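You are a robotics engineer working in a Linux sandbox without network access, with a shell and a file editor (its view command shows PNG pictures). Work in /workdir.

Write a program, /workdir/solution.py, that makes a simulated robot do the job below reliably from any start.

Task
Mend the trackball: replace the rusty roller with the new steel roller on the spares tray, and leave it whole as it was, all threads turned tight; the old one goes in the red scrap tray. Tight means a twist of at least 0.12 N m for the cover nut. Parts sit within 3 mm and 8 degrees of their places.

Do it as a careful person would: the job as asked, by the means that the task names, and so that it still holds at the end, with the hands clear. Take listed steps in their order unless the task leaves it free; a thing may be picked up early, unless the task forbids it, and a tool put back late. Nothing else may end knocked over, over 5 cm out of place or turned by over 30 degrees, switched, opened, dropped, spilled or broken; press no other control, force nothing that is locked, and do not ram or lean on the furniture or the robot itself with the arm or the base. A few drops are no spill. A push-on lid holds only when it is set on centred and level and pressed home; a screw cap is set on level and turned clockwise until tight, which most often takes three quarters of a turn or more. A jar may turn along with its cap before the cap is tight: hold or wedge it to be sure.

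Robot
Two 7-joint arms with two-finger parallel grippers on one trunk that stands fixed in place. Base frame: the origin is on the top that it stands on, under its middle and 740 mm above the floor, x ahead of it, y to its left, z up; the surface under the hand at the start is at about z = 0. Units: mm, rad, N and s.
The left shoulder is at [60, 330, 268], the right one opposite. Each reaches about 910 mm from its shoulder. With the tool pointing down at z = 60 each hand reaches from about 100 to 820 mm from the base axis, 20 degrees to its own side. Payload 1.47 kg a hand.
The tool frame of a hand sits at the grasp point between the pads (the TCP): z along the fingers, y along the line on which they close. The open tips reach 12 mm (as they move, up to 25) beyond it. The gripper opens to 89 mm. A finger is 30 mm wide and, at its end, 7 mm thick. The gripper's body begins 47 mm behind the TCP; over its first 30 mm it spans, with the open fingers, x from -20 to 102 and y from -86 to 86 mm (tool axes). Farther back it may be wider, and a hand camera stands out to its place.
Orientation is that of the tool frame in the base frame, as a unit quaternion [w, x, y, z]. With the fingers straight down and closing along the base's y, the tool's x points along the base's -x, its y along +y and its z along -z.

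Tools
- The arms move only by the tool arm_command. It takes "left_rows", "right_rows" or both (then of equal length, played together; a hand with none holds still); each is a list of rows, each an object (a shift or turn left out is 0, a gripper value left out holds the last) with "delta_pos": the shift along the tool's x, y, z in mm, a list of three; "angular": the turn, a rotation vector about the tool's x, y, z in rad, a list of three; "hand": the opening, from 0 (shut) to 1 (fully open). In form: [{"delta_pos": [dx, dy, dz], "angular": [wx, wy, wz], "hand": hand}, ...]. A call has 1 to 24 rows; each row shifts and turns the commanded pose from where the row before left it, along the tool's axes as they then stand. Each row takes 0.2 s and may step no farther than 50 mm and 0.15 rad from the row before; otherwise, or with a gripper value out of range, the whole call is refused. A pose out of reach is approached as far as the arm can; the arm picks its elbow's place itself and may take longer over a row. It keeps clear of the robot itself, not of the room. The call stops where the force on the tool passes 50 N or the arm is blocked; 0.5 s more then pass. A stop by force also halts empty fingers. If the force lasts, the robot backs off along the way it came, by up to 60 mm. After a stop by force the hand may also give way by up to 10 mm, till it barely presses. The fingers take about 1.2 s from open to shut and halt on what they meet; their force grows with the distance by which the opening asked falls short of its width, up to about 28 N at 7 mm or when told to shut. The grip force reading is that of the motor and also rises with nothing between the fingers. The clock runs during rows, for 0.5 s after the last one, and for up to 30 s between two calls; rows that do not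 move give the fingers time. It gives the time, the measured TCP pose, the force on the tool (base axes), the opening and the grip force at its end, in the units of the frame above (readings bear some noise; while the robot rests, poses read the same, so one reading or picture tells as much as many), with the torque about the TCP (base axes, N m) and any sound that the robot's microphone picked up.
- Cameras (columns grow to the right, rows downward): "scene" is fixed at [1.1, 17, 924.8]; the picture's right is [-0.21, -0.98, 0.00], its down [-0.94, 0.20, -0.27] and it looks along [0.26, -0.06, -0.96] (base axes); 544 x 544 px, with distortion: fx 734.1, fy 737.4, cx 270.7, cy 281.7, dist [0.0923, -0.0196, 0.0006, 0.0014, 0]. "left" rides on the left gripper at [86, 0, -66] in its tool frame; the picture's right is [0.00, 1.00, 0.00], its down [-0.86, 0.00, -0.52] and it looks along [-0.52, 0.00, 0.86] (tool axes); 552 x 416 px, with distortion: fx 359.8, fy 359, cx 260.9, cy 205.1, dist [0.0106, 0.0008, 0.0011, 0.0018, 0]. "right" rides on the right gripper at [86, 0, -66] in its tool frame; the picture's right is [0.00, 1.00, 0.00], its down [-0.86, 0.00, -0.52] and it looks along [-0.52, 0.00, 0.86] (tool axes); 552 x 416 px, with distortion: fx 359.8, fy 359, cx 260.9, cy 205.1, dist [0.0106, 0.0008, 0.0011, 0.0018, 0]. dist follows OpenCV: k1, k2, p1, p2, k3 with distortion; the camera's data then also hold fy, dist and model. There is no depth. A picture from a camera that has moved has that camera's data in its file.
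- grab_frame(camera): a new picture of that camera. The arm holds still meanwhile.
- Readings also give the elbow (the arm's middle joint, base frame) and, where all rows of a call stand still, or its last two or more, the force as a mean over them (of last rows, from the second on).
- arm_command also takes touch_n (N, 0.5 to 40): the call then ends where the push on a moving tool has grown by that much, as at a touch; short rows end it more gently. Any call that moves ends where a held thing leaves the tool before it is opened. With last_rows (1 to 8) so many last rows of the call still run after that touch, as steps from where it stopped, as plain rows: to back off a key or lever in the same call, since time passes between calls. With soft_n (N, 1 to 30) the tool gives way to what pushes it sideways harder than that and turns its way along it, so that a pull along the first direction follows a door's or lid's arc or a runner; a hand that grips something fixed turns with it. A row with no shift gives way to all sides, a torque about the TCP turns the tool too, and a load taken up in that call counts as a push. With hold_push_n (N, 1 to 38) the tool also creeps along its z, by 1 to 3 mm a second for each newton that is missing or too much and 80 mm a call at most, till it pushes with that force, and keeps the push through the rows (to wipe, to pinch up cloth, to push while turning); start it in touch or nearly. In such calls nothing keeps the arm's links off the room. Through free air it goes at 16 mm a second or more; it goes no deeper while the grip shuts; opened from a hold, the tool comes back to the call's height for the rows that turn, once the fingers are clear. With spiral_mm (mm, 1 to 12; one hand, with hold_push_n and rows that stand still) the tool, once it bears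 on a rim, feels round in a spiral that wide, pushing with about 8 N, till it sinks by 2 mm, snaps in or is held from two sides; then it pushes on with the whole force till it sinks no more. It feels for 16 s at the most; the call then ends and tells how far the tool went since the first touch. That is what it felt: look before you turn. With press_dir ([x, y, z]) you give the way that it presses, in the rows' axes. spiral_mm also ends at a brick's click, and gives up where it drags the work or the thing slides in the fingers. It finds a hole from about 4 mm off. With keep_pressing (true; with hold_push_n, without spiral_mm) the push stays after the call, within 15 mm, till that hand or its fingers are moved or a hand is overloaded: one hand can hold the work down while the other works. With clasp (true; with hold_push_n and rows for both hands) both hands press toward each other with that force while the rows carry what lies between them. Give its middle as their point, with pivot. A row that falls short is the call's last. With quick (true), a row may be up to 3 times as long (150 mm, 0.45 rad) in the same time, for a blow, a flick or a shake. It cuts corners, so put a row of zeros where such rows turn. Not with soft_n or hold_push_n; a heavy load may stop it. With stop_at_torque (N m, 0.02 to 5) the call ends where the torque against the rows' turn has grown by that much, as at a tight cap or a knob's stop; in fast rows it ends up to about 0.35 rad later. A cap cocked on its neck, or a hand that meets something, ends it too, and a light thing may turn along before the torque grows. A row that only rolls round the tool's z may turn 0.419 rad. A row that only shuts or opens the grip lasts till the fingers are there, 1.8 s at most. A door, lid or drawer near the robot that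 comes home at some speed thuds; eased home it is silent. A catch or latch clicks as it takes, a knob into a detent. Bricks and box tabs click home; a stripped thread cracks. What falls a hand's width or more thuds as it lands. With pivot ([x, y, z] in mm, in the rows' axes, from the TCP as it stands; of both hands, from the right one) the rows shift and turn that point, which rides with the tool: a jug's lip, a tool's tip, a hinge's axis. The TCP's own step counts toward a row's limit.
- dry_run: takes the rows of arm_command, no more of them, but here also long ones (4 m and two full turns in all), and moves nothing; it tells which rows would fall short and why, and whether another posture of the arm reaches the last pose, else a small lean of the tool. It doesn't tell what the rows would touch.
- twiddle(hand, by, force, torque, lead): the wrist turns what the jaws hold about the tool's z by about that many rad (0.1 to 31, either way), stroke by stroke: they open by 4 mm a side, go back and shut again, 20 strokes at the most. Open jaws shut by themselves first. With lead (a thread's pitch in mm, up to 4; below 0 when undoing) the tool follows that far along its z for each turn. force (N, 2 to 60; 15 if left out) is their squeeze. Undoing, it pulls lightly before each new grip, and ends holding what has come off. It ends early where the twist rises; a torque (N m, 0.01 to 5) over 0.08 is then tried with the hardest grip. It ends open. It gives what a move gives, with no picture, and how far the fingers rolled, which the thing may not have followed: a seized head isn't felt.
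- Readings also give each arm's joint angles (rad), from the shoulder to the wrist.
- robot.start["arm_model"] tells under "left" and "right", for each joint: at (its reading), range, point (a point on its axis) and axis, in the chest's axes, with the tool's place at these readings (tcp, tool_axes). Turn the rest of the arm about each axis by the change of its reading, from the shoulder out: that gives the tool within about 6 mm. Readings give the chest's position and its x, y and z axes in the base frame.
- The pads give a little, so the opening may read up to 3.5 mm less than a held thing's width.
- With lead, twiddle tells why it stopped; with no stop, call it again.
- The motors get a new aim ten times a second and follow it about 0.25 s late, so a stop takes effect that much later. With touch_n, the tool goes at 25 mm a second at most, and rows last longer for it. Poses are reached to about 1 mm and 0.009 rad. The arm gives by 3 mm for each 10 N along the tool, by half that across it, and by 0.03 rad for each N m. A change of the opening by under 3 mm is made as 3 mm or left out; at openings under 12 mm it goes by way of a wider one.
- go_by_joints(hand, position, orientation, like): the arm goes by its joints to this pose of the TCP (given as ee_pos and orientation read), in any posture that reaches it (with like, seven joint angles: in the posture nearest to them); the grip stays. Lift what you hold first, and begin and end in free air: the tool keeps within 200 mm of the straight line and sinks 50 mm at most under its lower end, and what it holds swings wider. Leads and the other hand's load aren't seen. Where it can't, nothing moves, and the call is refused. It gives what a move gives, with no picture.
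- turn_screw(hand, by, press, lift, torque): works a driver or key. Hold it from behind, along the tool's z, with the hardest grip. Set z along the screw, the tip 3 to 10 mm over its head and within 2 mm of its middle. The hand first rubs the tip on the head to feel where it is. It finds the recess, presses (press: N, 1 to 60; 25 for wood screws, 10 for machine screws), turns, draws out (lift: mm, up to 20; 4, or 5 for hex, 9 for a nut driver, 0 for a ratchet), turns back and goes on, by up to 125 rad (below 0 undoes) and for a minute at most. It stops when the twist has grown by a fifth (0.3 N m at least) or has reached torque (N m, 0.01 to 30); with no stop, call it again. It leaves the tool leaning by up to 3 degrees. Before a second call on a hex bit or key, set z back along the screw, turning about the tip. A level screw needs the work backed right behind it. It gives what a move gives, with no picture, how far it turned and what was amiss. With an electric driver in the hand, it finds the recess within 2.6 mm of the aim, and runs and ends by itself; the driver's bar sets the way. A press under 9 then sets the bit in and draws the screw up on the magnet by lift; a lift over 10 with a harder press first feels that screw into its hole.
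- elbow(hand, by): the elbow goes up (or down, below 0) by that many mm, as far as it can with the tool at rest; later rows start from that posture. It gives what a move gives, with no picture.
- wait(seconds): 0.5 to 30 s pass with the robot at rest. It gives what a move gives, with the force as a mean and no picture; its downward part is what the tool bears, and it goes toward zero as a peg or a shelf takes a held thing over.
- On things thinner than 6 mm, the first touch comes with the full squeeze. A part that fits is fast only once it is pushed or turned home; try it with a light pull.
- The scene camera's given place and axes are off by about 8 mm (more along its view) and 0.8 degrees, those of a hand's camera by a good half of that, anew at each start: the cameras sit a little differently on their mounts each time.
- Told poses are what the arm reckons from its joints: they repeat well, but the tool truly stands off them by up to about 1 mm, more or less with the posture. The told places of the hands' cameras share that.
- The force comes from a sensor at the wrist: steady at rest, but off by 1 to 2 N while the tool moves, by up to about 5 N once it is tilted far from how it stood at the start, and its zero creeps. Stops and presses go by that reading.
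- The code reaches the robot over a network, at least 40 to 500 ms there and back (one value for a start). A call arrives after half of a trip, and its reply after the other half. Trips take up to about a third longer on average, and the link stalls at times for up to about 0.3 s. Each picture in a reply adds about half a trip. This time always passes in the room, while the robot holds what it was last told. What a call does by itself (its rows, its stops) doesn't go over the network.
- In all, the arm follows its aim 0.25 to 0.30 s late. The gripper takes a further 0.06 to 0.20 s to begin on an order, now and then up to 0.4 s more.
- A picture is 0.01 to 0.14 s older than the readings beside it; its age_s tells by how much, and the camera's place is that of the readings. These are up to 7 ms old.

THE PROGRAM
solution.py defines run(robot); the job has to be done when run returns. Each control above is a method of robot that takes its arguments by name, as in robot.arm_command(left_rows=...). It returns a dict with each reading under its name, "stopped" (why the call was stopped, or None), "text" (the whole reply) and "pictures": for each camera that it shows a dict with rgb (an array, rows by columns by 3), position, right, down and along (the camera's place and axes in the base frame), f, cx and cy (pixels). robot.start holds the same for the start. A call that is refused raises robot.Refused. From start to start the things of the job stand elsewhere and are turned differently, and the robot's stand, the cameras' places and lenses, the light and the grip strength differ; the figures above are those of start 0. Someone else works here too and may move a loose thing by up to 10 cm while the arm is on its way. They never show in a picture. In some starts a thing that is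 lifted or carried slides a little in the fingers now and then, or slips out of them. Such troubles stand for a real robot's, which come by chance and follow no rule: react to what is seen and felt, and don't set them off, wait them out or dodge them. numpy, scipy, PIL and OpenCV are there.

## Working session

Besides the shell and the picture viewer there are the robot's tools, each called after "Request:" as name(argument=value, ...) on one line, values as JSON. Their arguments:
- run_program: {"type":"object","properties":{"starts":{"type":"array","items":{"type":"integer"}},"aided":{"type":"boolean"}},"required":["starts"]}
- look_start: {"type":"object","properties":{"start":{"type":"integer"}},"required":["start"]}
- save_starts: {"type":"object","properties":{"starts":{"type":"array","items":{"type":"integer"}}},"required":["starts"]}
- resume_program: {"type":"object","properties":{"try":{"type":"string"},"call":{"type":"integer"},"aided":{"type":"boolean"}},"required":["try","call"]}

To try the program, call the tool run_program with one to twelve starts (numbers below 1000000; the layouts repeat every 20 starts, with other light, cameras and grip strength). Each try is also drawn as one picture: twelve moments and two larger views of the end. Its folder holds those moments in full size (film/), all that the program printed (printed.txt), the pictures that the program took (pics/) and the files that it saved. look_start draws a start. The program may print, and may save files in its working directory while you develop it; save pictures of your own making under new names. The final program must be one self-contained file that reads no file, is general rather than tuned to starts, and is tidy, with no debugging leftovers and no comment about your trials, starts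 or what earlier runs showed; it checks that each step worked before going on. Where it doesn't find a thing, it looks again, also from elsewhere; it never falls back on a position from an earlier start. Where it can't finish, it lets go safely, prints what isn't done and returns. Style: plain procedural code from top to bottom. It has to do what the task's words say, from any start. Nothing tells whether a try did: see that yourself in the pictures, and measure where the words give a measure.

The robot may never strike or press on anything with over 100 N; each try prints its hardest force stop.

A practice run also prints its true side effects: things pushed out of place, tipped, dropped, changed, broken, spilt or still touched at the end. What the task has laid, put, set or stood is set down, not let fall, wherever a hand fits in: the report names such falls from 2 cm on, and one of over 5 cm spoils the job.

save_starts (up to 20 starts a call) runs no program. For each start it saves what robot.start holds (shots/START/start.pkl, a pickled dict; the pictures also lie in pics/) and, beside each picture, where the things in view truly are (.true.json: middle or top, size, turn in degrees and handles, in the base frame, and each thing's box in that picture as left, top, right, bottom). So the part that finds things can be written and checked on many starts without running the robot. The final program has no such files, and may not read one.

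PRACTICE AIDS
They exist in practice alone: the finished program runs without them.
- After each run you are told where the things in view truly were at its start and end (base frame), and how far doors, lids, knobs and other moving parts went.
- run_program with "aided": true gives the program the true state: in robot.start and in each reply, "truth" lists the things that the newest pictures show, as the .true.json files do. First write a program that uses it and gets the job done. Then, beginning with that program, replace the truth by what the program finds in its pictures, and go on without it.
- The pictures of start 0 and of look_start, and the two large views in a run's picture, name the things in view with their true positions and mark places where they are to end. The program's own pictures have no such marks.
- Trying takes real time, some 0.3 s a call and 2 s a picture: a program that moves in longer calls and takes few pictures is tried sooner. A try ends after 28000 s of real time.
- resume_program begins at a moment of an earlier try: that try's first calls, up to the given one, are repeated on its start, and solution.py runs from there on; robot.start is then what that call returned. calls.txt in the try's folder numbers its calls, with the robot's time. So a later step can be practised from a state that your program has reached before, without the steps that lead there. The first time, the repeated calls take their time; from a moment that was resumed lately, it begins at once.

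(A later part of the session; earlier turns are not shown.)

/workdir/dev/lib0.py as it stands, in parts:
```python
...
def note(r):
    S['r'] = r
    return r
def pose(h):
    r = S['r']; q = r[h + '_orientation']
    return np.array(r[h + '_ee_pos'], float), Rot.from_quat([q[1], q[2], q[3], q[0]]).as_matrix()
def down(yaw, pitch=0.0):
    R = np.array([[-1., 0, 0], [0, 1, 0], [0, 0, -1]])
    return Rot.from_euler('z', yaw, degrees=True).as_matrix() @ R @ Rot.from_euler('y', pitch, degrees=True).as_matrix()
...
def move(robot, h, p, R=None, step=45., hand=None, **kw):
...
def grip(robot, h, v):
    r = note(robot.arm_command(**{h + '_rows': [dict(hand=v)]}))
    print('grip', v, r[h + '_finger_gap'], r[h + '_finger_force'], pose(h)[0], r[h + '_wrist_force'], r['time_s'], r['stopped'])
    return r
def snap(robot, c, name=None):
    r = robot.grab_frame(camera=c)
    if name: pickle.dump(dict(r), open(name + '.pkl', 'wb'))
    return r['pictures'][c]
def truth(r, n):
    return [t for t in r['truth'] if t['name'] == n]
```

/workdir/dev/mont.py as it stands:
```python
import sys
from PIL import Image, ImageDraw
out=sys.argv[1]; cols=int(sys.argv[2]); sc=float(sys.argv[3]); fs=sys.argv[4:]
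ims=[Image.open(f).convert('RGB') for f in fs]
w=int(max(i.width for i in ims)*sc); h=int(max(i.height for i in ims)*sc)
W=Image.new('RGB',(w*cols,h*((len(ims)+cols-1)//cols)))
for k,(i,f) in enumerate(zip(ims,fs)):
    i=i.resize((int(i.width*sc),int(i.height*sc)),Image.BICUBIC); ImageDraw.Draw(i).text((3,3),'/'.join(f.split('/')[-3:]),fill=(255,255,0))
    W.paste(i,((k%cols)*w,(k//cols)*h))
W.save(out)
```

View /workdir/pics/m.png

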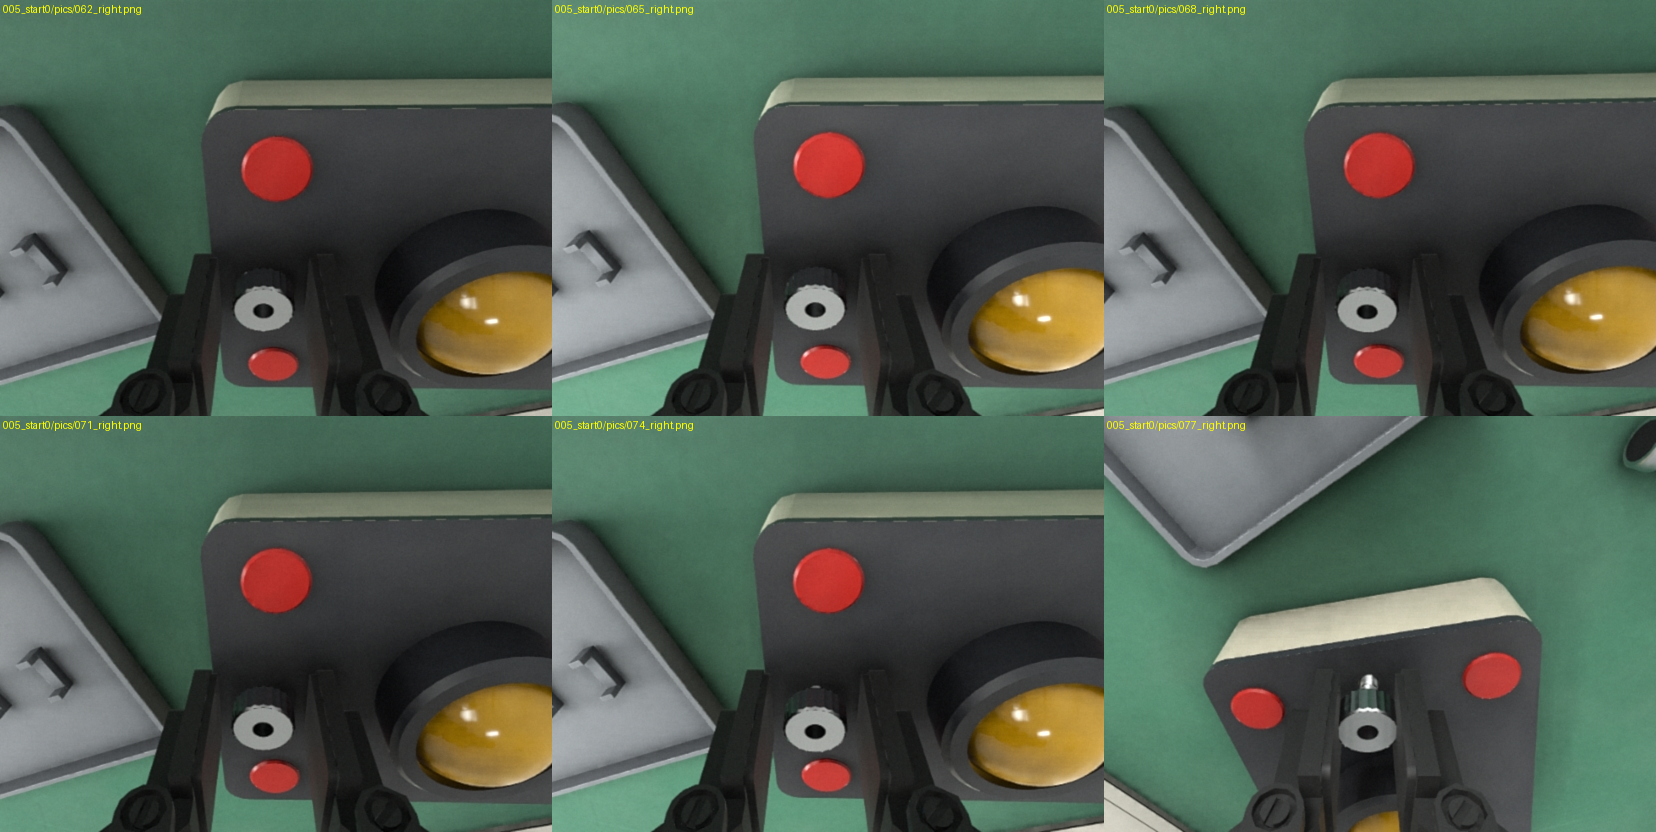

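```bash
cd /workdir; cat >> dev/lib0.py <<'EOF'
def show(r, h='right'):
    print('   ', [l for l in r['text'].split('\n') if not l.startswith(('left' if h == 'right' else 'right', 'chest', h + '_elbow'))], r['stopped'])
def tr(robot, c='right'):
    r = robot.grab_frame(camera=c)
    print('    TRUTH', [(t['name'], t.get('centre'), t['yaw'], t.get('tilt')) for t in r['truth'] if 'tray' not in t['name'] and 'leaf' not in t['name']])
    return r
EOF
cat > dev/e4.py <<'EOF'
def run(robot):
    note(robot.start)
    h = 'right'
    p, R = pose(h)
    move(robot, h, [p[0], p[1], 120], R)
    move(robot, h, [240, -300, 120], down(-90)); tr(robot)
    move(robot, h, [255, -300, 40], down(-90))
    move(robot, h, [255, -300, 20], down(-90), step=3, touch_n=2); tr(robot)
    grip(robot, h, 0.35); tr(robot)
    move(robot, h, [255, -300, 130], down(-90))
    move(robot, h, [266, -32.5, 130], down(-16))
    move(robot, h, [266, -32.5, 66], down(-16), step=20)
    for k in range(3):
        r = note(robot.twiddle(hand=h, by=-31, force=30, lead=-1.0)); show(r); tr(robot)
        if r[h + '_finger_gap'] < 20: break
    p, R = pose(h)
    move(robot, h, [p[0], p[1], 120], R)
    move(robot, h, [250, -350, 120], down(-90))
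    move(robot, h, [250, -350, 40], down(-90))
    move(robot, h, [250, -350, 20], down(-90), step=3, touch_n=2); tr(robot)
    grip(robot, h, 0.35); tr(robot)
    move(robot, h, [250, -350, 130], down(-90), hand=1.0)
    move(robot, h, [248, -98, 130], down(-16)); tr(robot)
    move(robot, h, [248, -98, 64], down(-16), step=20)
    grip(robot, h, 0); tr(robot)
    move(robot, h, [248, -98, 84], down(-16), step=4); show(note(robot.wait(seconds=1))); tr(robot)
    move(robot, h, [248, -98, 140], down(-16), step=10); show(note(robot.wait(seconds=1))); tr(robot); tr(robot, 'scene')
    move(robot, h, [190, 80, 140], down(-16), step=25); tr(robot)
    move(robot, h, [190, 80, 45], down(-16), step=25)
    move(robot, h, [190, 80, 15], down(-16), step=3, touch_n=3); tr(robot)
    grip(robot, h, 1); 
    move(robot, h, [190, 80, 140], down(-16), step=25); tr(robot)
    move(robot, h, [320, -118, 130], down(-16, 31)); tr(robot)
    move(robot, h, [248, -98, 110], down(-16)); tr(robot)
EOF
cat dev/lib0.py dev/e4.py > solution.py
```

```text
(no output)
```

Request:
resume_program(try="005_start0", call=60, aided=true)

```text
start 0: the program ran to its end; ended at 458 s after 49 calls; force stops 1, the hardest at 50 N; side effects: none; picture: runs/006_start0/film.png
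truly, at the start (base frame, mm): trackball case middle [248.0, -97.0, 22.0], turned -106.0 degrees; steel roller middle [100.0, -177.0, 8.0], turned 139.0 degrees; ball middle [248.0, -97.0, 41.0], turned -106.0 degrees; trackball cover middle [248.0, -97.0, 46.0], turned -106.0 degrees; cover nut middle [266.0, -32.0, 44.0], turned -106.0 degrees; cover nut middle [230.0, -163.0, 44.0], turned -106.0 degrees; red scrap tray top [323.0, 87.0, 4.0], turned 86.0 degrees; scrap tray middle [323.0, 87.0, 12.0], turned -94.0 degrees; leaflet middle [506.0, -133.0, 133.0], turned -84.0 degrees; spares tray middle [224.0, -320.0, 8.0], turned -84.0 degrees
truly, at the end (base frame, mm): trackball case middle [248.0, -98.0, 22.0], turned -106.0 degrees; steel roller middle [100.0, -177.0, 8.0], turned 139.0 degrees; steel roller middle [242.0, -75.0, 22.0], turned 14.0 degrees; steel roller middle [231.0, -114.0, 22.0], turned 134.0 degrees; ball middle [248.0, -98.0, 41.0], turned -106.0 degrees; trackball cover middle [194.0, 82.0, 30.0], turned -109.0 degrees; cover nut middle [253.0, -350.0, 13.0], turned 1.0 degrees; cover nut middle [273.0, -305.0, 15.0], turned 133.0 degrees; red scrap tray top [323.0, 87.0, 4.0], turned 86.0 degrees; scrap tray middle [323.0, 87.0, 12.0], turned -94.0 degrees; spares tray middle [224.0, -319.0, 8.0], turned -85.0 degrees; leaflet middle [506.0, -133.0, 133.0], turned -84.0 degrees
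]
move right [190  80  45] -> [189.9  83.   50. ] rot err [ 0.004 -0.003 -0.004] F [-3.1, -0.5, 13.7] gap 57.3 27.7 t 451.0 None []
move right [190  80  15] -> [189.9  82.   50.2] rot err [ 0.004 -0.003 -0.006] F [-0.5, 0.8, 1.8] gap 57.3 27.5 t 451.8 stopped in row 1 (right hand): the force on the tool changed by as much as was asked; the commanded pose now lies on the row's line, as far along as the tool got []
    TRUTH [('trackball case', [248.0, -98.0, 22.0], -106.0, 0), ('steel roller', [100.0, -177.0, 8.0], 139.0, 0), ('steel roller', [242.0, -75.0, 22.0], 14.0, 0), ('ball', [248.0, -98.0, 41.0], -106.0, 0), ('trackball cover', [190.0, 81.0, 31.0], -106.0, 19), ('cover nut', [253.0, -350.0, 13.0], 1.0, 36), ('cover nut', [273.0, -305.0, 15.0], 133.0, 129)]
grip 1 89.0 0.3 [189.8  80.7  49.8] [0.2, 0.1, 0.2] 453.1 None
move right [190  80 140] -> [190.3  79.8 140.4] rot err [ 0.001  0.006 -0.004] F [0.1, 0.2, 0.3] gap 89.0 0.0 t 454.5 None []
    TRUTH [('trackball case', [248.0, -98.0, 22.0], -106.0, 0), ('steel roller', [100.0, -177.0, 8.0], 139.0, 0), ('steel roller', [242.0, -75.0, 22.0], 14.0, 0), ('steel roller', [231.0, -114.0, 22.0], 134.0, 0), ('ball', [248.0, -98.0, 41.0], -106.0, 0), ('trackball cover', [194.0, 82.0, 30.0], -109.0, 12), ('cover nut', [253.0, -350.0, 13.0], 1.0, 36), ('cover nut', [273.0, -305.0, 15.0], 133.0, 129)]
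move right [ 320 -118  130] -> [ 319.4 -118.2  130.1] rot err [ 0.002 -0.005 -0.004] F [-0.4, -0.7, -0.2] gap 89.0 0.1 t 456.4 None []
    TRUTH [('trackball case', [248.0, -98.0, 22.0], -106.0, 0), ('steel roller', [100.0, -177.0, 8.0], 139.0, 0), ('steel roller', [242.0, -75.0, 22.0], 14.0, 0), ('steel roller', [231.0, -114.0, 22.0], 134.0, 0), ('ball', [248.0, -98.0, 41.0], -106.0, 0), ('trackball cover', [194.0, 82.0, 30.0], -109.0, 12), ('cover nut', [253.0, -350.0, 13.0], 1.0, 36), ('cover nut', [273.0, -305.0, 15.0], 133.0, 129), ('rusty roller', [270.0, -104.0, 22.0], -106.0, 0)]
move right [248 -98 110] -> [248.1 -98.4 109.2] rot err [-0.003  0.005  0.002] F [0.5, 0.0, 0.4] gap 89.0 0.1 t 458.1 None []
    TRUTH [('trackball case', [248.0, -98.0, 22.0], -106.0, 0), ('steel roller', [100.0, -177.0, 8.0], 139.0, 0), ('steel roller', [242.0, -75.0, 22.0], 14.0, 0), ('steel roller', [231.0, -114.0, 22.0], 134.0, 0), ('ball', [248.0, -98.0, 41.0], -106.0, 0), ('trackball cover', [194.0, 82.0, 30.0], -109.0, 12), ('cover nut', [253.0, -350.0, 13.0], 1.0, 36), ('cover nut', [273.0, -305.0, 15.0], 133.0, 129)]
```

```bash
cd /workdir; d=$(ls -d runs/*_start0 | tail -1); echo $d; cat $d/printed.txt | cut -c1-520; tail -3 $d/calls.txt; python dev/mont.py pics/m.png 4 0.9 $(ls $d/pics/*.png | tail -16)
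```

```text
runs/006_start0
move right [ 230.1 -162.3  120. ] -> [ 229.4 -162.4  120.5] rot err [0. 0. 0.] F [0.0, 0.0, -0.4] gap 18.2 27.9 t 244.8 None []
move right [ 240 -300  120] -> [ 240.9 -300.2  119.5] rot err [0.    0.    0.001] F [0.5, -0.1, 0.0] gap 18.2 27.6 t 249.4 None []
    TRUTH [('trackball case', [248.0, -98.0, 22.0], -106.0, 0), ('steel roller', [100.0, -177.0, 8.0], 139.0, 0), ('ball', [248.0, -98.0, 41.0], -106.0, 0), ('trackball cover', [248.0, -98.0, 46.0], -106.0, 0), ('cover nut', [266.0, -32.0, 44.0], -106.0, 0), ('cover nut', [241.0, -301.0, 101.0], 0.0, 1)]
move right [ 255 -300   40] -> [ 254.5 -299.1   40.3] rot err [ 0.001 -0.001  0.003] F [0.2, 0.1, 0.2] gap 18.2 27.6 t 250.6 None []
move right [ 255 -300   20] -> [ 254.9 -300.    32.6] rot err [-0.003 -0.     0.006] F [0.3, -0.3, 1.1] gap 18.2 27.6 t 252.0 stopped in row 5 (right hand): the force on the tool passed its limit at 50 N (the readings are from after the stop); the commanded pose is now the measured one []
    TRUTH [('trackball case', [248.0, -98.0, 22.0], -106.0, 0), ('steel roller', [100.0, -177.0, 8.0], 139.0, 0), ('ball', [248.0, -98.0, 41.0], -106.0, 0), ('trackball cover', [248.0, -98.0, 46.0], -106.0, 0), ('cover nut', [266.0, -32.0, 44.0], -106.0, 0), ('cover nut', [254.0, -300.0, 14.0], 0.0, 1)]
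grip 0.35 30.7 0.1 [ 255.8 -300.2   32.7] [0.4, -0.2, 0.3] 253.4 None
    TRUTH [('trackball case', [248.0, -98.0, 22.0], -106.0, 0), ('steel roller', [100.0, -177.0, 8.0], 139.0, 0), ('ball', [248.0, -98.0, 41.0], -106.0, 0), ('trackball cover', [248.0, -98.0, 46.0], -106.0, 0), ('cover nut', [266.0, -32.0, 44.0], -106.0, 0), ('cover nut', [255.0, -300.0, 10.0], 0.0, 0)]
move right [ 255 -300  130] -> [ 254.1 -299.8  130.4] rot err [ 0.003  0.    -0.003] F [0.2, 0.1, 0.1] gap 31.7 0.1 t 254.9 None []
move right [266.  -32.5 130. ] -> [265.5 -31.7 128.9] rot err [-0.004  0.001  0.005] F [0.3, -0.3, 0.1] gap 31.7 0.0 t 257.5 None []
move right [266.  -32.5  66. ] -> [266.7 -32.9  66.4] rot err [ 0.004 -0.003  0.   ] F [0.4, 0.0, 0.3] gap 31.7 0.2 t 258.9 None []
    ['time_s: 332.1', 'right_ee_pos: [267.0, -31.7, 69.2]', 'right_orientation: [-0.006, -0.293, 0.956, -0.003]', 'right_wrist_force: [0.4, 0.1, 0.3]', 'right_mean force: [0.42, 0.08, 0.35]', 'right_wrist_torque: [-0.01, 0.06, 0.0]', 'right_finger_gap: 28.8', 'right_finger_force: 0.1', 'right_joint angles: [0.819, -0.045, 0.145, 2.615, 0.019, 0.585, -2.787]', 'stops so far: 1, the hardest at 50 N', 'fingers rolled: -16.581', 'strokes: 6'] None
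    TRUTH [('trackball case', [248.0, -98.0, 22.0], -106.0, 0), ('steel roller', [100.0, -177.0, 8.0], 139.0, 0), ('ball', [248.0, -98.0, 41.0], -106.0, 0), ('trackball cover', [248.0, -98.0, 46.0], -106.0, 0), ('cover nut', [267.0, -32.0, 47.0], 124.0, 0), ('cover nut', [273.0, -305.0, 15.0], 133.0, 129)]
    ['time_s: 405.8', 'right_ee_pos: [266.4, -31.7, 71.2]', 'right_orientation: [-0.006, -0.21, 0.978, -0.006]', 'right_wrist_force: [0.2, 0.2, 0.2]', 'right_mean force: [0.23, 0.17, 0.22]', 'right_wrist_torque: [-0.03, 0.02, 0.0]', 'right_finger_gap: 28.8', 'right_finger_force: 0.1', 'right_joint angles: [0.635, -0.051, 0.333, 2.609, 0.028, 0.597, -2.621]', 'stops so far: 1, the hardest at 50 N', 'fingers rolled: -15.533', 'strokes: 6'] None
    TRUTH [('trackball case', [248.0, -98.0, 22.0], -106.0, 0), ('steel roller', [100.0, -177.0, 8.0], 139.0, 0), ('ball', [248.0, -98.0, 41.0], -106.0, 0), ('trackball cover', [248.0, -98.0, 46.0], -106.0, 0), ('cover nut', [267.0, -32.0, 49.0], -66.0, 0), ('cover nut', [273.0, -305.0, 15.0], 133.0, 129)]
    ['time_s: 423.6', 'right_ee_pos: [266.8, -31.3, 76.7]', 'right_orientation: [-0.006, -0.21, 0.978, -0.006]', 'right_wrist_force: [0.2, 0.1, 0.0]', 'right_wrist_torque: [-0.01, 0.02, 0.0]', 'right_finger_gap: 18.2', 'right_finger_force: 27.9', 'right_joint angles: [0.623, -0.066, 0.346, 2.604, 0.038, 0.616, -2.628]', 'stops so far: 1, the hardest at 50 N', 'fingers rolled: -3.142', 'strokes: 2', 'stopped: it has come off its thread and is still held'] it has come off its thread and is still held
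    TRUTH [('trackball case', [248.0, -98.0, 22.0], -106.0, 0), ('steel roller', [100.0, -177.0, 8.0], 139.0, 0), ('ball', [248.0, -98.0, 41.0], -106.0, 0), ('trackball cover', [248.0, -98.0, 46.0], -106.0, 0), ('cover nut', [266.0, -32.0, 55.0], 114.0, 2), ('cover nut', [273.0, -305.0, 15.0], 133.0, 129)]
move right [266.8 -31.3 120. ] -> [266.7 -31.4 119.5] rot err [0. 0. 0.] F [0.8, 1.0, 0.6] gap 18.2 27.8 t 424.5 None []
move right [ 250 -350  120] -> [ 249.8 -350.1  119.4] rot err [-0.004  0.001  0.001] F [0.1, 0.1, -0.1] gap 18.2 28.0 t 428.2 None []
move right [ 250 -350   40] -> [ 250.9 -349.9   40.2] rot err [ 0.001  0.001 -0.001] F [0.1, 0.0, -0.2] gap 18.2 28.4 t 430.2 None []
move right [ 250 -350   20] -> [ 251.2 -348.5   38.4] rot err [ 0.003  0.    -0.   ] F [0.3, 0.4, 0.6] gap 18.2 27.8 t 431.4 stopped in row 3 (right hand): the force on the tool changed by as much as was asked; the commanded pose now lies on the row's line, as far along as the tool got []
    TRUTH [('trackball case', [248.0, -98.0, 22.0], -106.0, 0), ('steel roller', [100.0, -177.0, 8.0], 139.0, 0), ('ball', [248.0, -98.0, 41.0], -106.0, 0), ('trackball cover', [248.0, -98.0, 46.0], -106.0, 0), ('cover nut', [251.0, -348.0, 17.0], 0.0, 1), ('cover nut', [273.0, -305.0, 15.0], 133.0, 129)]
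grip 0.35 30.7 0.2 [ 250.8 -349.5   38.5] [0.1, 0.2, 0.2] 432.7 None
    TRUTH [('trackball case', [248.0, -98.0, 22.0], -106.0, 0), ('steel roller', [100.0, -177.0, 8.0], 139.0, 0), ('ball', [248.0, -98.0, 41.0], -106.0, 0), ('trackball cover', [248.0, -98.0, 46.0], -106.0, 0), ('cover nut', [253.0, -350.0, 13.0], 1.0, 36), ('cover nut', [273.0, -305.0, 15.0], 133.0, 129)]
move right [ 250 -350  130] -> [ 249.9 -349.9  129.9] rot err [ 0.004  0.001 -0.   ] F [0.4, 0.2, 0.3] gap 89.0 0.0 t 434.0 None []
move right [248 -98 130] -> [248.8 -97.9 130.6] rot err [ 0.002 -0.002 -0.002] F [0.4, 0.2, 0.7] gap 89.0 0.0 t 436.6 None []
    TRUTH [('trackball case', [248.0, -98.0, 22.0], -106.0, 0), ('steel roller', [100.0, -177.0, 8.0], 139.0, 0), ('ball', [248.0, -98.0, 41.0], -106.0, 0), ('trackball cover', [248.0, -98.0, 46.0], -106.0, 0), ('cover nut', [253.0, -350.0, 13.0], 1.0, 36), ('cover nut', [273.0, -305.0, 15.0], 133.0, 129)]
move right [248 -98  64] -> [247.9 -98.2  64.4] rot err [ 0.002 -0.002 -0.002] F [0.1, 0.0, 0.3] gap 89.0 0.1 t 438.1 None []
grip 0 57.3 28.0 [247.8 -98.1  64.5] [0.3, -0.1, 0.3] 440.3 None
    TRUTH [('trackball case', [248.0, -98.0, 22.0], -106.0, 0), ('steel roller', [100.0, -177.0, 8.0], 139.0, 0), ('ball', [248.0, -98.0, 41.0], -106.0, 0), ('trackball cover', [248.0, -99.0, 46.0], -106.0, 0), ('cover nut', [253.0, -350.0, 13.0], 1.0, 36), ('cover nut', [273.0, -305.0, 15.0], 133.0, 129)]
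move right [248 -98  84] -> [247.  -98.8  83. ] rot err [-0.006 -0.001 -0.002] F [-0.2, -0.4, -0.9] gap 57.3 27.3 t 442.0 None []
    ['time_s: 443.6', 'right_ee_pos: [247.1, -98.7, 83.5]', 'right_orientation: [-0.001, 0.14, 0.99, -0.002]', 'right_wrist_force: [0.1, 0.0, -0.6]', 'right_mean force: [0.13, -0.02, -0.59]', 'right_wrist_torque: [0.0, 0.02, 0.0]', 'right_finger_gap: 57.3', 'right_finger_force: 27.7', 'right_joint angles: [1.885, -0.59, -1.091, 2.784, -0.745, 0.815, -1.422]', 'stops so far: 1, the hardest at 50 N'] None
    TRUTH [('trackball case', [248.0, -98.0, 22.0], -106.0, 0), ('steel roller', [100.0, -177.0, 8.0], 139.0, 0), ('ball', [248.0, -98.0, 41.0], -106.0, 0), ('trackball cover', [247.0, -99.0, 65.0], -106.0, 0), ('cover nut', [253.0, -350.0, 13.0], 1.0, 36), ('cover nut', [273.0, -305.0, 15.0], 133.0, 129)]
move right [248 -98 140] -> [248.1 -97.4 140.5] rot err [-0.002  0.     0.006] F [0.2, 0.1, -0.8] gap 57.3 27.8 t 445.5 None []
    ['time_s: 447.1', 'right_ee_pos: [248.2, -97.5, 140.0]', 'right_orientation: [0.0, 0.136, 0.991, -0.001]', 'right_wrist_force: [0.2, 0.1, -0.8]', 'right_mean force: [0.21, 0.05, -0.78]', 'right_wrist_torque: [-0.02, 0.04, 0.0]', 'right_finger_gap: 57.3', 'right_finger_force: 27.7', 'right_joint angles: [1.822, -0.747, -0.922, 2.714, -0.674, 1.052, -1.438]', 'stops so far: 1, the hardest at 50 N'] None
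    TRUTH [('trackball case', [248.0, -98.0, 22.0], -106.0, 0), ('steel roller', [100.0, -177.0, 8.0], 139.0, 0), ('ball', [248.0, -98.0, 41.0], -106.0, 0), ('trackball cover', [248.0, -98.0, 122.0], -105.0, 0), ('cover nut', [253.0, -350.0, 13.0], 1.0, 36), ('cover nut', [273.0, -305.0, 15.0], 133.0, 129)]
    TRUTH [('trackball case', [248.0, -98.0, 22.0], -106.0, 0), ('steel roller', [100.0, -177.0, 8.0], 139.0, 0), ('ball', [248.0, -98.0, 41.0], -106.0, 0), ('trackball cover', [248.0, -98.0, 122.0], -105.0, 0), ('cover nut', [253.0, -350.0, 13.0], 1.0, 36), ('cover nut', [273.0, -305.0, 15.0], 133.0, 129)]
move right [190  80 140] -> [190.9  80.1 140.6] rot err [ 0.     0.002 -0.004] F [0.2, -0.2, -0.7] gap 57.3 27.1 t 449.5 None []
    TRUTH [('trackball case', [248.0, -98.0, 22.0], -106.0, 0), ('steel roller', [100.0, -177.0, 8.0], 139.0, 0), ('steel roller', [231.0, -114.0, 22.0], 134.0, 0), ('ball', [248.0, -98.0, 41.0], -106.0, 0), ('trackball cover', [190.0, 80.0, 120.0], -106.0, 0), ('cover nut', [253.0, -350.0, 13.0], 1.0, 36), ('cover nut', [273.0, -305.0, 15.0], 133.0, 129)]
move right [190  80  45] -> [189.9  83.   50. ] rot err [ 0.004 -0.003 -0.004] F [-3.1, -0.5, 13.7] gap 57.3 27.7 t 451.0 None []
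move right [190  80  15] -> [189.9  82.   50.2] rot err [ 0.004 -0.003 -0.006] F [-0.5, 0.8, 1.8] gap 57.3 27.5 t 451.8 stopped in row 1 (right hand): the force on the tool changed by as much as was asked; the commanded pose now lies on the row's line, as far along as the tool got []
    TRUTH [('trackball case', [248.0, -98.0, 22.0], -106.0, 0), ('steel roller', [100.0, -177.0, 8.0], 139.0, 0), ('steel roller', [242.0, -75.0, 22.0], 14.0, 0), ('ball', [248.0, -98.0, 41.0], -106.0, 0), ('trackball cover', [190.0, 81.0, 31.0], -106.0, 19), ('cover nut', [253.0, -350.0, 13.0], 1.0, 36), ('cover nut', [273.0, -305.0, 15.0], 133.0, 129)]
grip 1 89.0 0.3 [189.8  80.7  49.8] [0.2, 0.1, 0.2] 453.1 None
move right [190  80 140] -> [190.3  79.8 140.4] rot err [ 0.001  0.006 -0.004] F [0.1, 0.2, 0.3] gap 89.0 0.0 t 454.5 None []
    TRUTH [('trackball case', [248.0, -98.0, 22.0], -106.0, 0), ('steel roller', [100.0, -177.0, 8.0], 139.0, 0), ('steel roller', [242.0, -75.0, 22.0], 14.0, 0), ('steel roller', [231.0, -114.0, 22.0], 134.0, 0), ('ball', [248.0, -98.0, 41.0], -106.0, 0), ('trackball cover', [194.0, 82.0, 30.0], -109.0, 12), ('cover nut', [253.0, -350.0, 13.0], 1.0, 36), ('cover nut', [273.0, -305.0, 15.0], 133.0, 129)]
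move right [ 320 -118  130] -> [ 319.4 -118.2  130.1] rot err [ 0.002 -0.005 -0.004] F [-0.4, -0.7, -0.2] gap 89.0 0.1 t 456.4 None []
    TRUTH [('trackball case', [248.0, -98.0, 22.0], -106.0, 0), ('steel roller', [100.0, -177.0, 8.0], 139.0, 0), ('steel roller', [242.0, -75.0, 22.0], 14.0, 0), ('steel roller', [231.0, -114.0, 22.0], 134.0, 0), ('ball', [248.0, -98.0, 41.0], -106.0, 0), ('trackball cover', [194.0, 82.0, 30.0], -109.0, 12), ('cover nut', [253.0, -350.0, 13.0], 1.0, 36), ('cover nut', [273.0, -305.0, 15.0], 133.0, 129), ('rusty roller', [270.0, -104.0, 22.0], -106.0, 0)]
move right [248 -98 110] -> [248.1 -98.4 109.2] rot err [-0.003  0.005  0.002] F [0.5, 0.0, 0.4] gap 89.0 0.1 t 458.1 None []
    TRUTH [('trackball case', [248.0, -98.0, 22.0], -106.0, 0), ('steel roller', [100.0, -177.0, 8.0], 139.0, 0), ('steel roller', [242.0, -75.0, 22.0], 14.0, 0), ('steel roller', [231.0, -114.0, 22.0], 134.0, 0), ('ball', [248.0, -98.0, 41.0], -106.0, 0), ('trackball cover', [194.0, 82.0, 30.0], -109.0, 12), ('cover nut', [253.0, -350.0, 13.0], 1.0, 36), ('cover nut', [273.0, -305.0, 15.0], 133.0, 129)]
107 456.5 s grab_frame
108 458.1 s arm_command
109 458.2 s grab_frame
```

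View /workdir/pics/m.png

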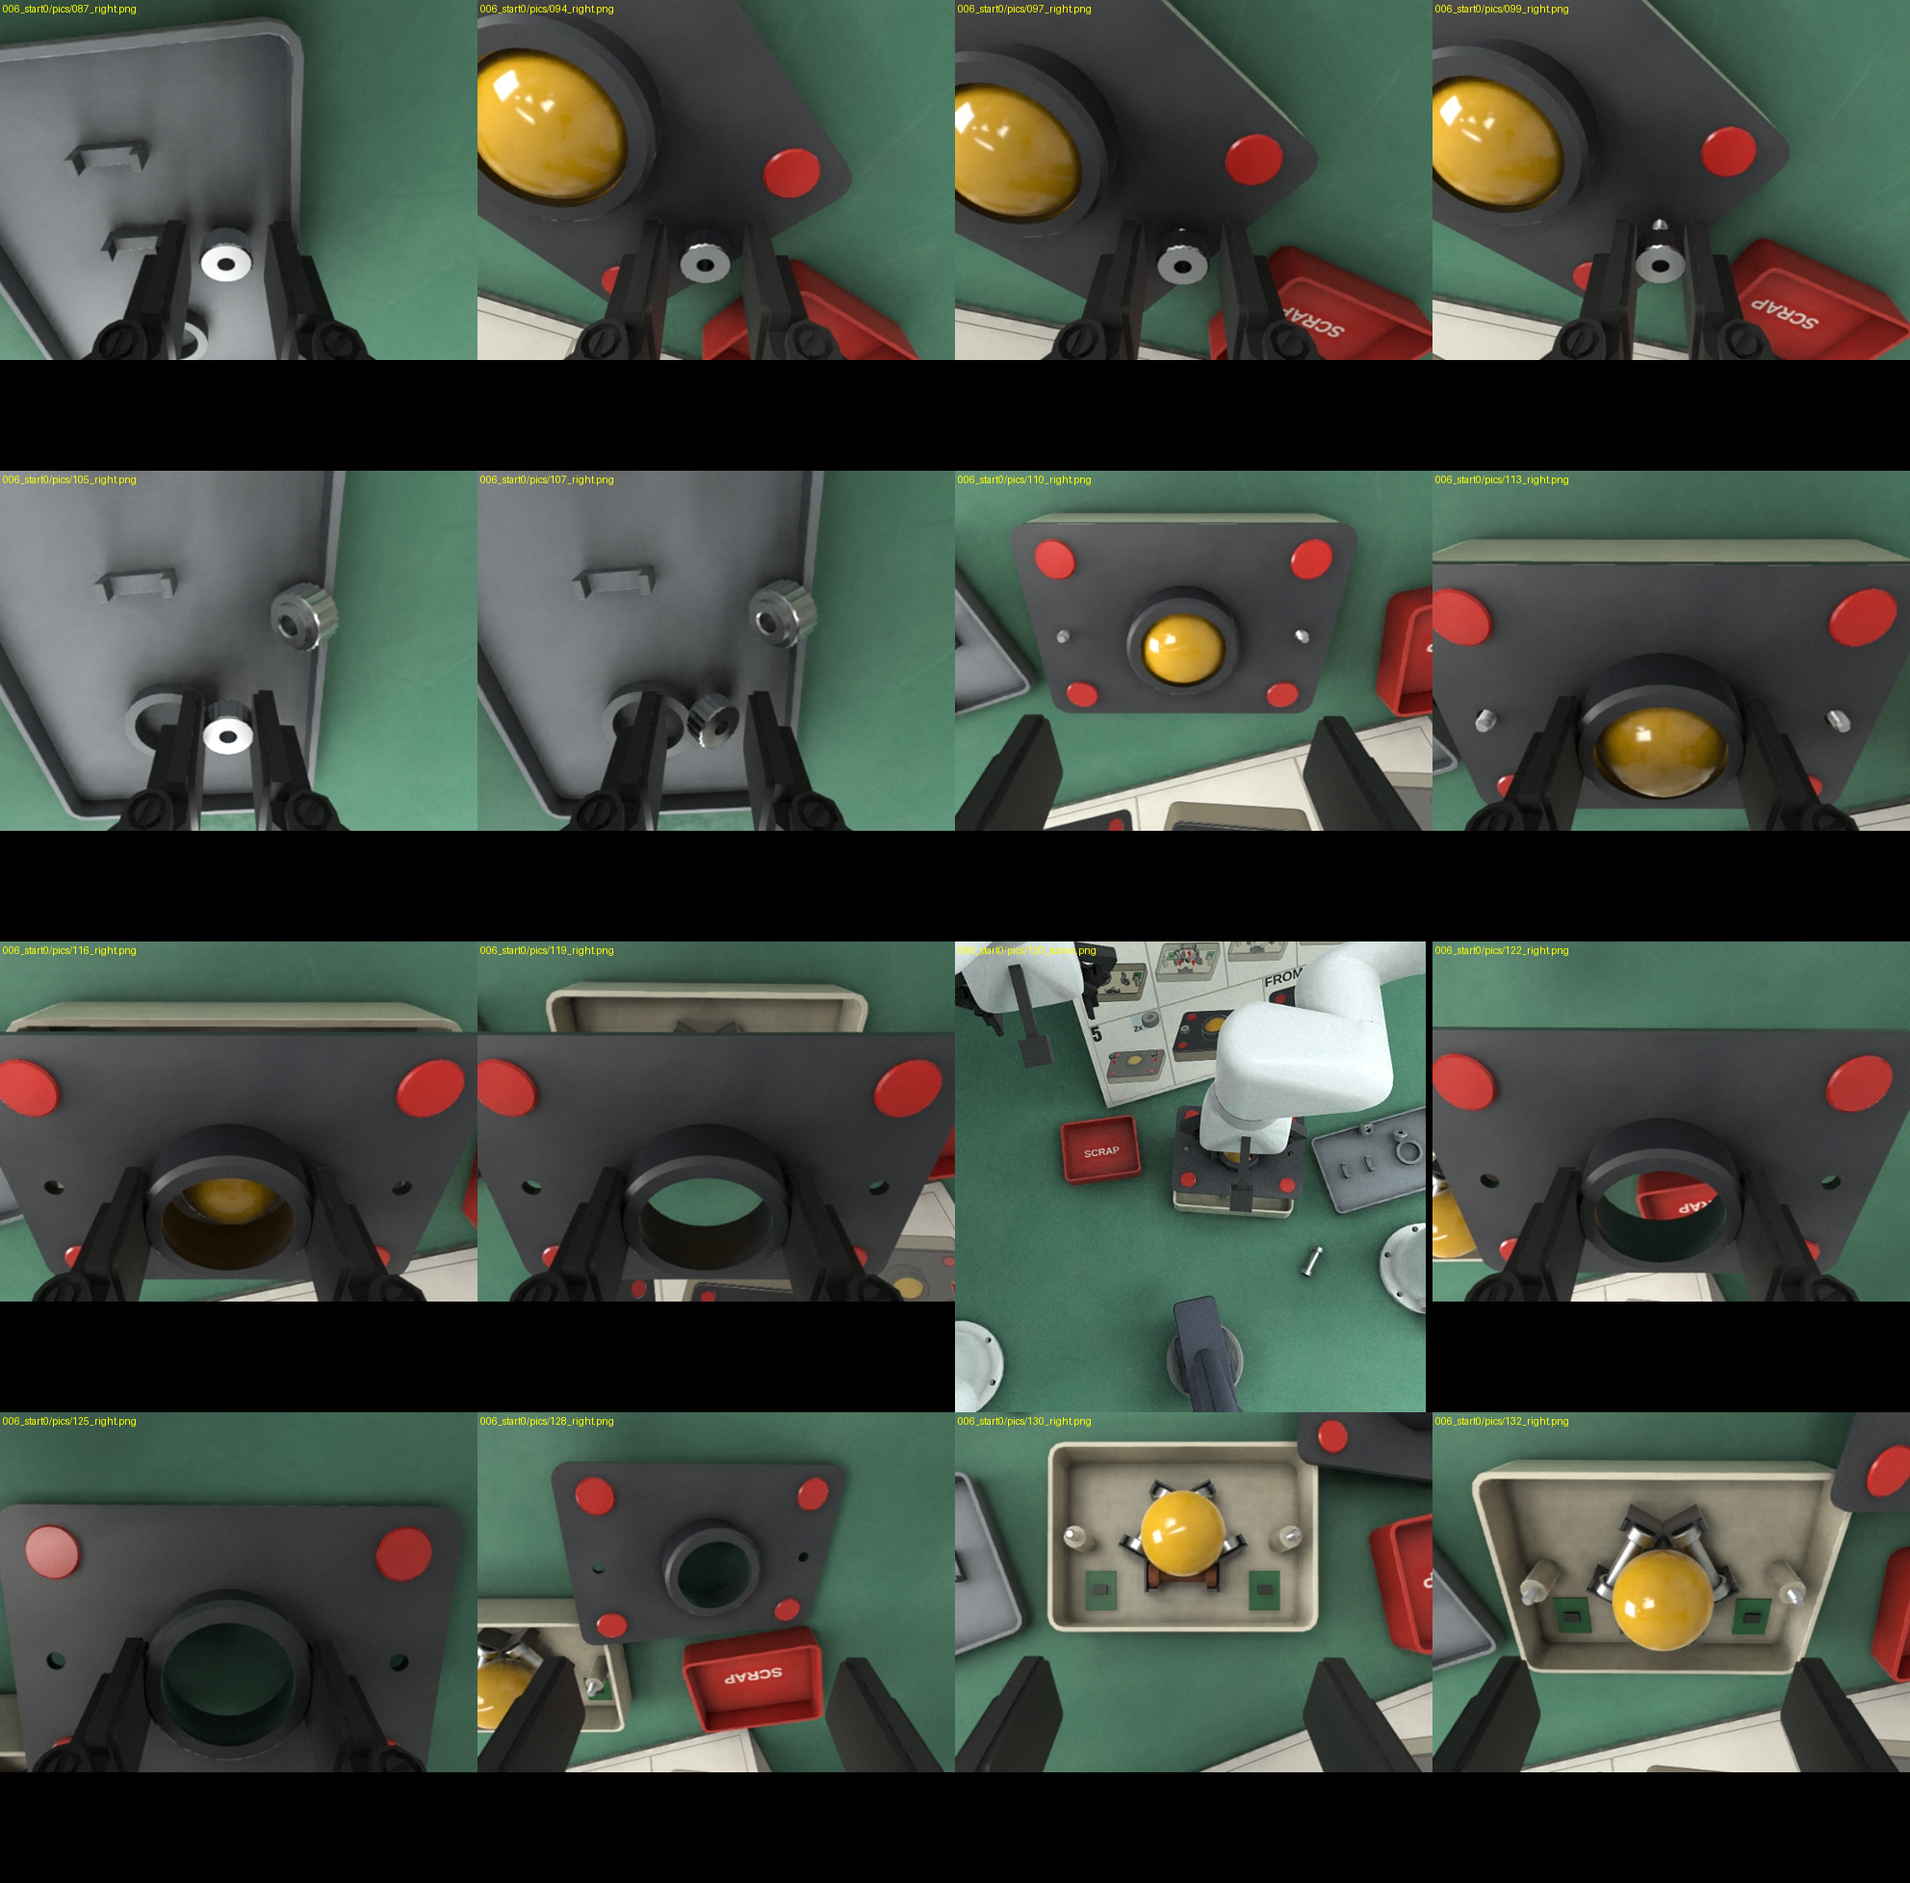

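```bash
cd /workdir; python - <<'EOF'
from PIL import Image
a=Image.open('runs/006_start0/pics/130_right.png').crop((90,20,440,270)).resize((1050,750),Image.BICUBIC)
b=Image.open('runs/006_start0/pics/132_right.png').crop((110,80,460,330)).resize((1050,750),Image.BICUBIC)
W=Image.new('RGB',(2100,750)); W.paste(a,(0,0)); W.paste(b,(1050,0)); W.save('pics/m.png')
EOF
```

```text
(no output)
```

View /workdir/pics/m.png

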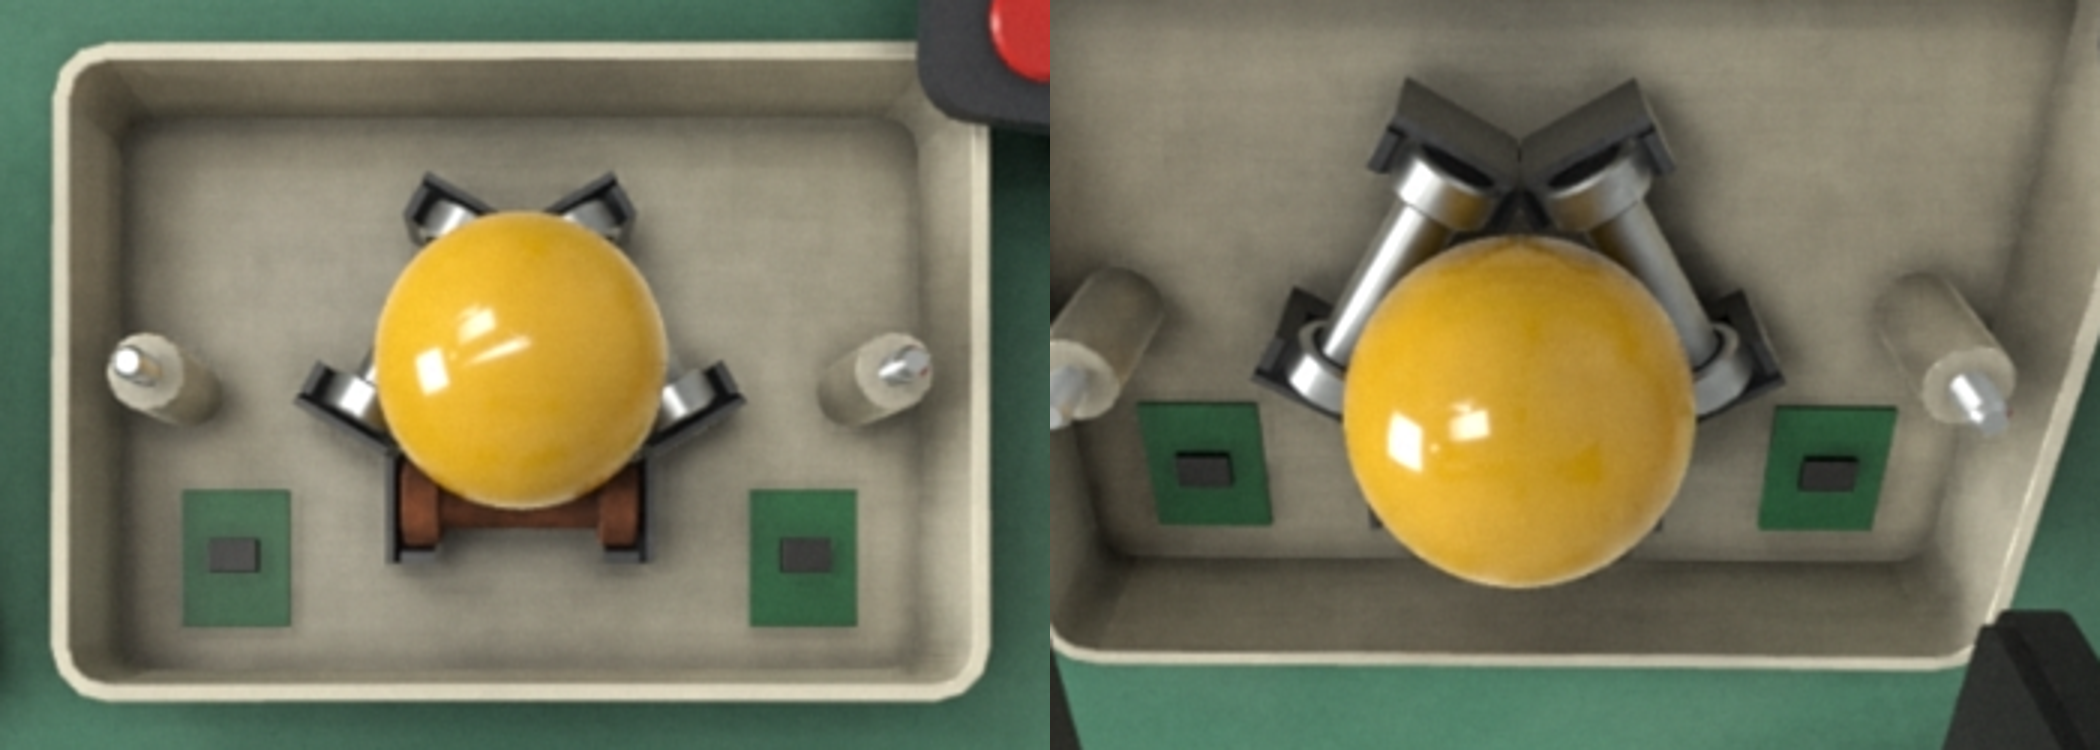

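View /workdir/runs/006_start0/film.png

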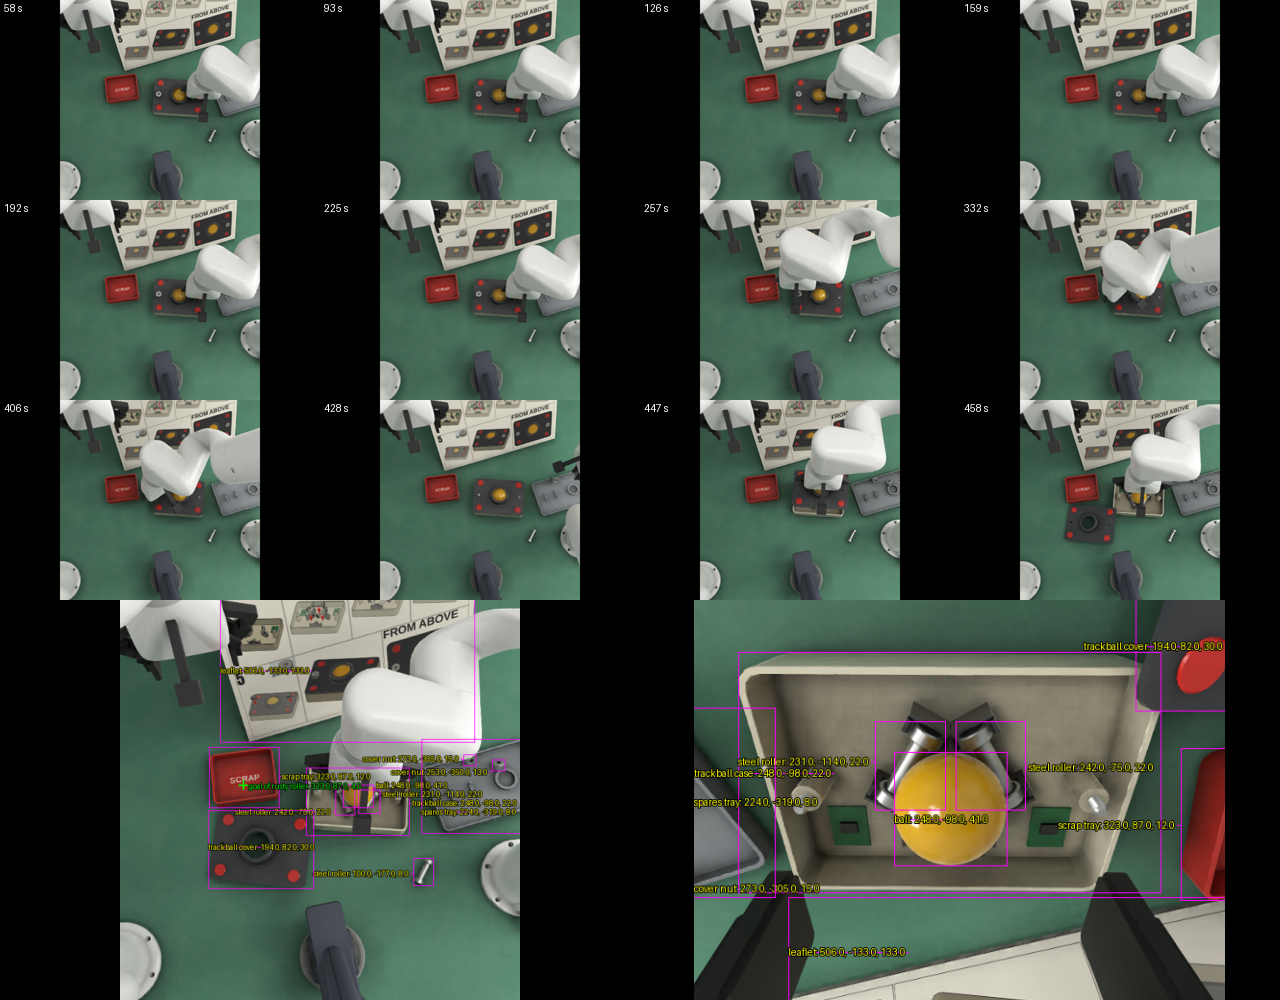

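```bash
cd /workdir; cat > dev/e5.py <<'EOF'
def dry(robot, h, p, R):
    p0, R0 = pose(h)
    up = np.array([p[0], p[1], 220.])
    rows = [dict(delta_pos=(R0.T @ (up - p0)).tolist(), angular=Rot.from_matrix(R0.T @ R).as_rotvec().tolist()), dict(delta_pos=(R.T @ (np.array(p) - up)).tolist())]
    r = robot.dry_run(**{h + '_rows': rows})
    return r
def run(robot):
    note(robot.start)
    ro = truth(robot.start, 'steel roller')[0]
    move(robot, 'left', [300, 330, 330], down(0))
    move(robot, 'right', [330, -200, 330], down(0))
    snap(robot, 'scene')
    for h in ['right', 'left']:
        for k in (0, 180):
            y = (ro['yaw'] + k + 180) % 360 - 180
            r = dry(robot, h, [ro['centre'][0], ro['centre'][1], 28], down(y))
            print(h, y, {k: v for k, v in r.items() if k not in ('truth', 'pictures')})
EOF
cat dev/lib0.py dev/e5.py > solution.py
```

```text
(no output)
```

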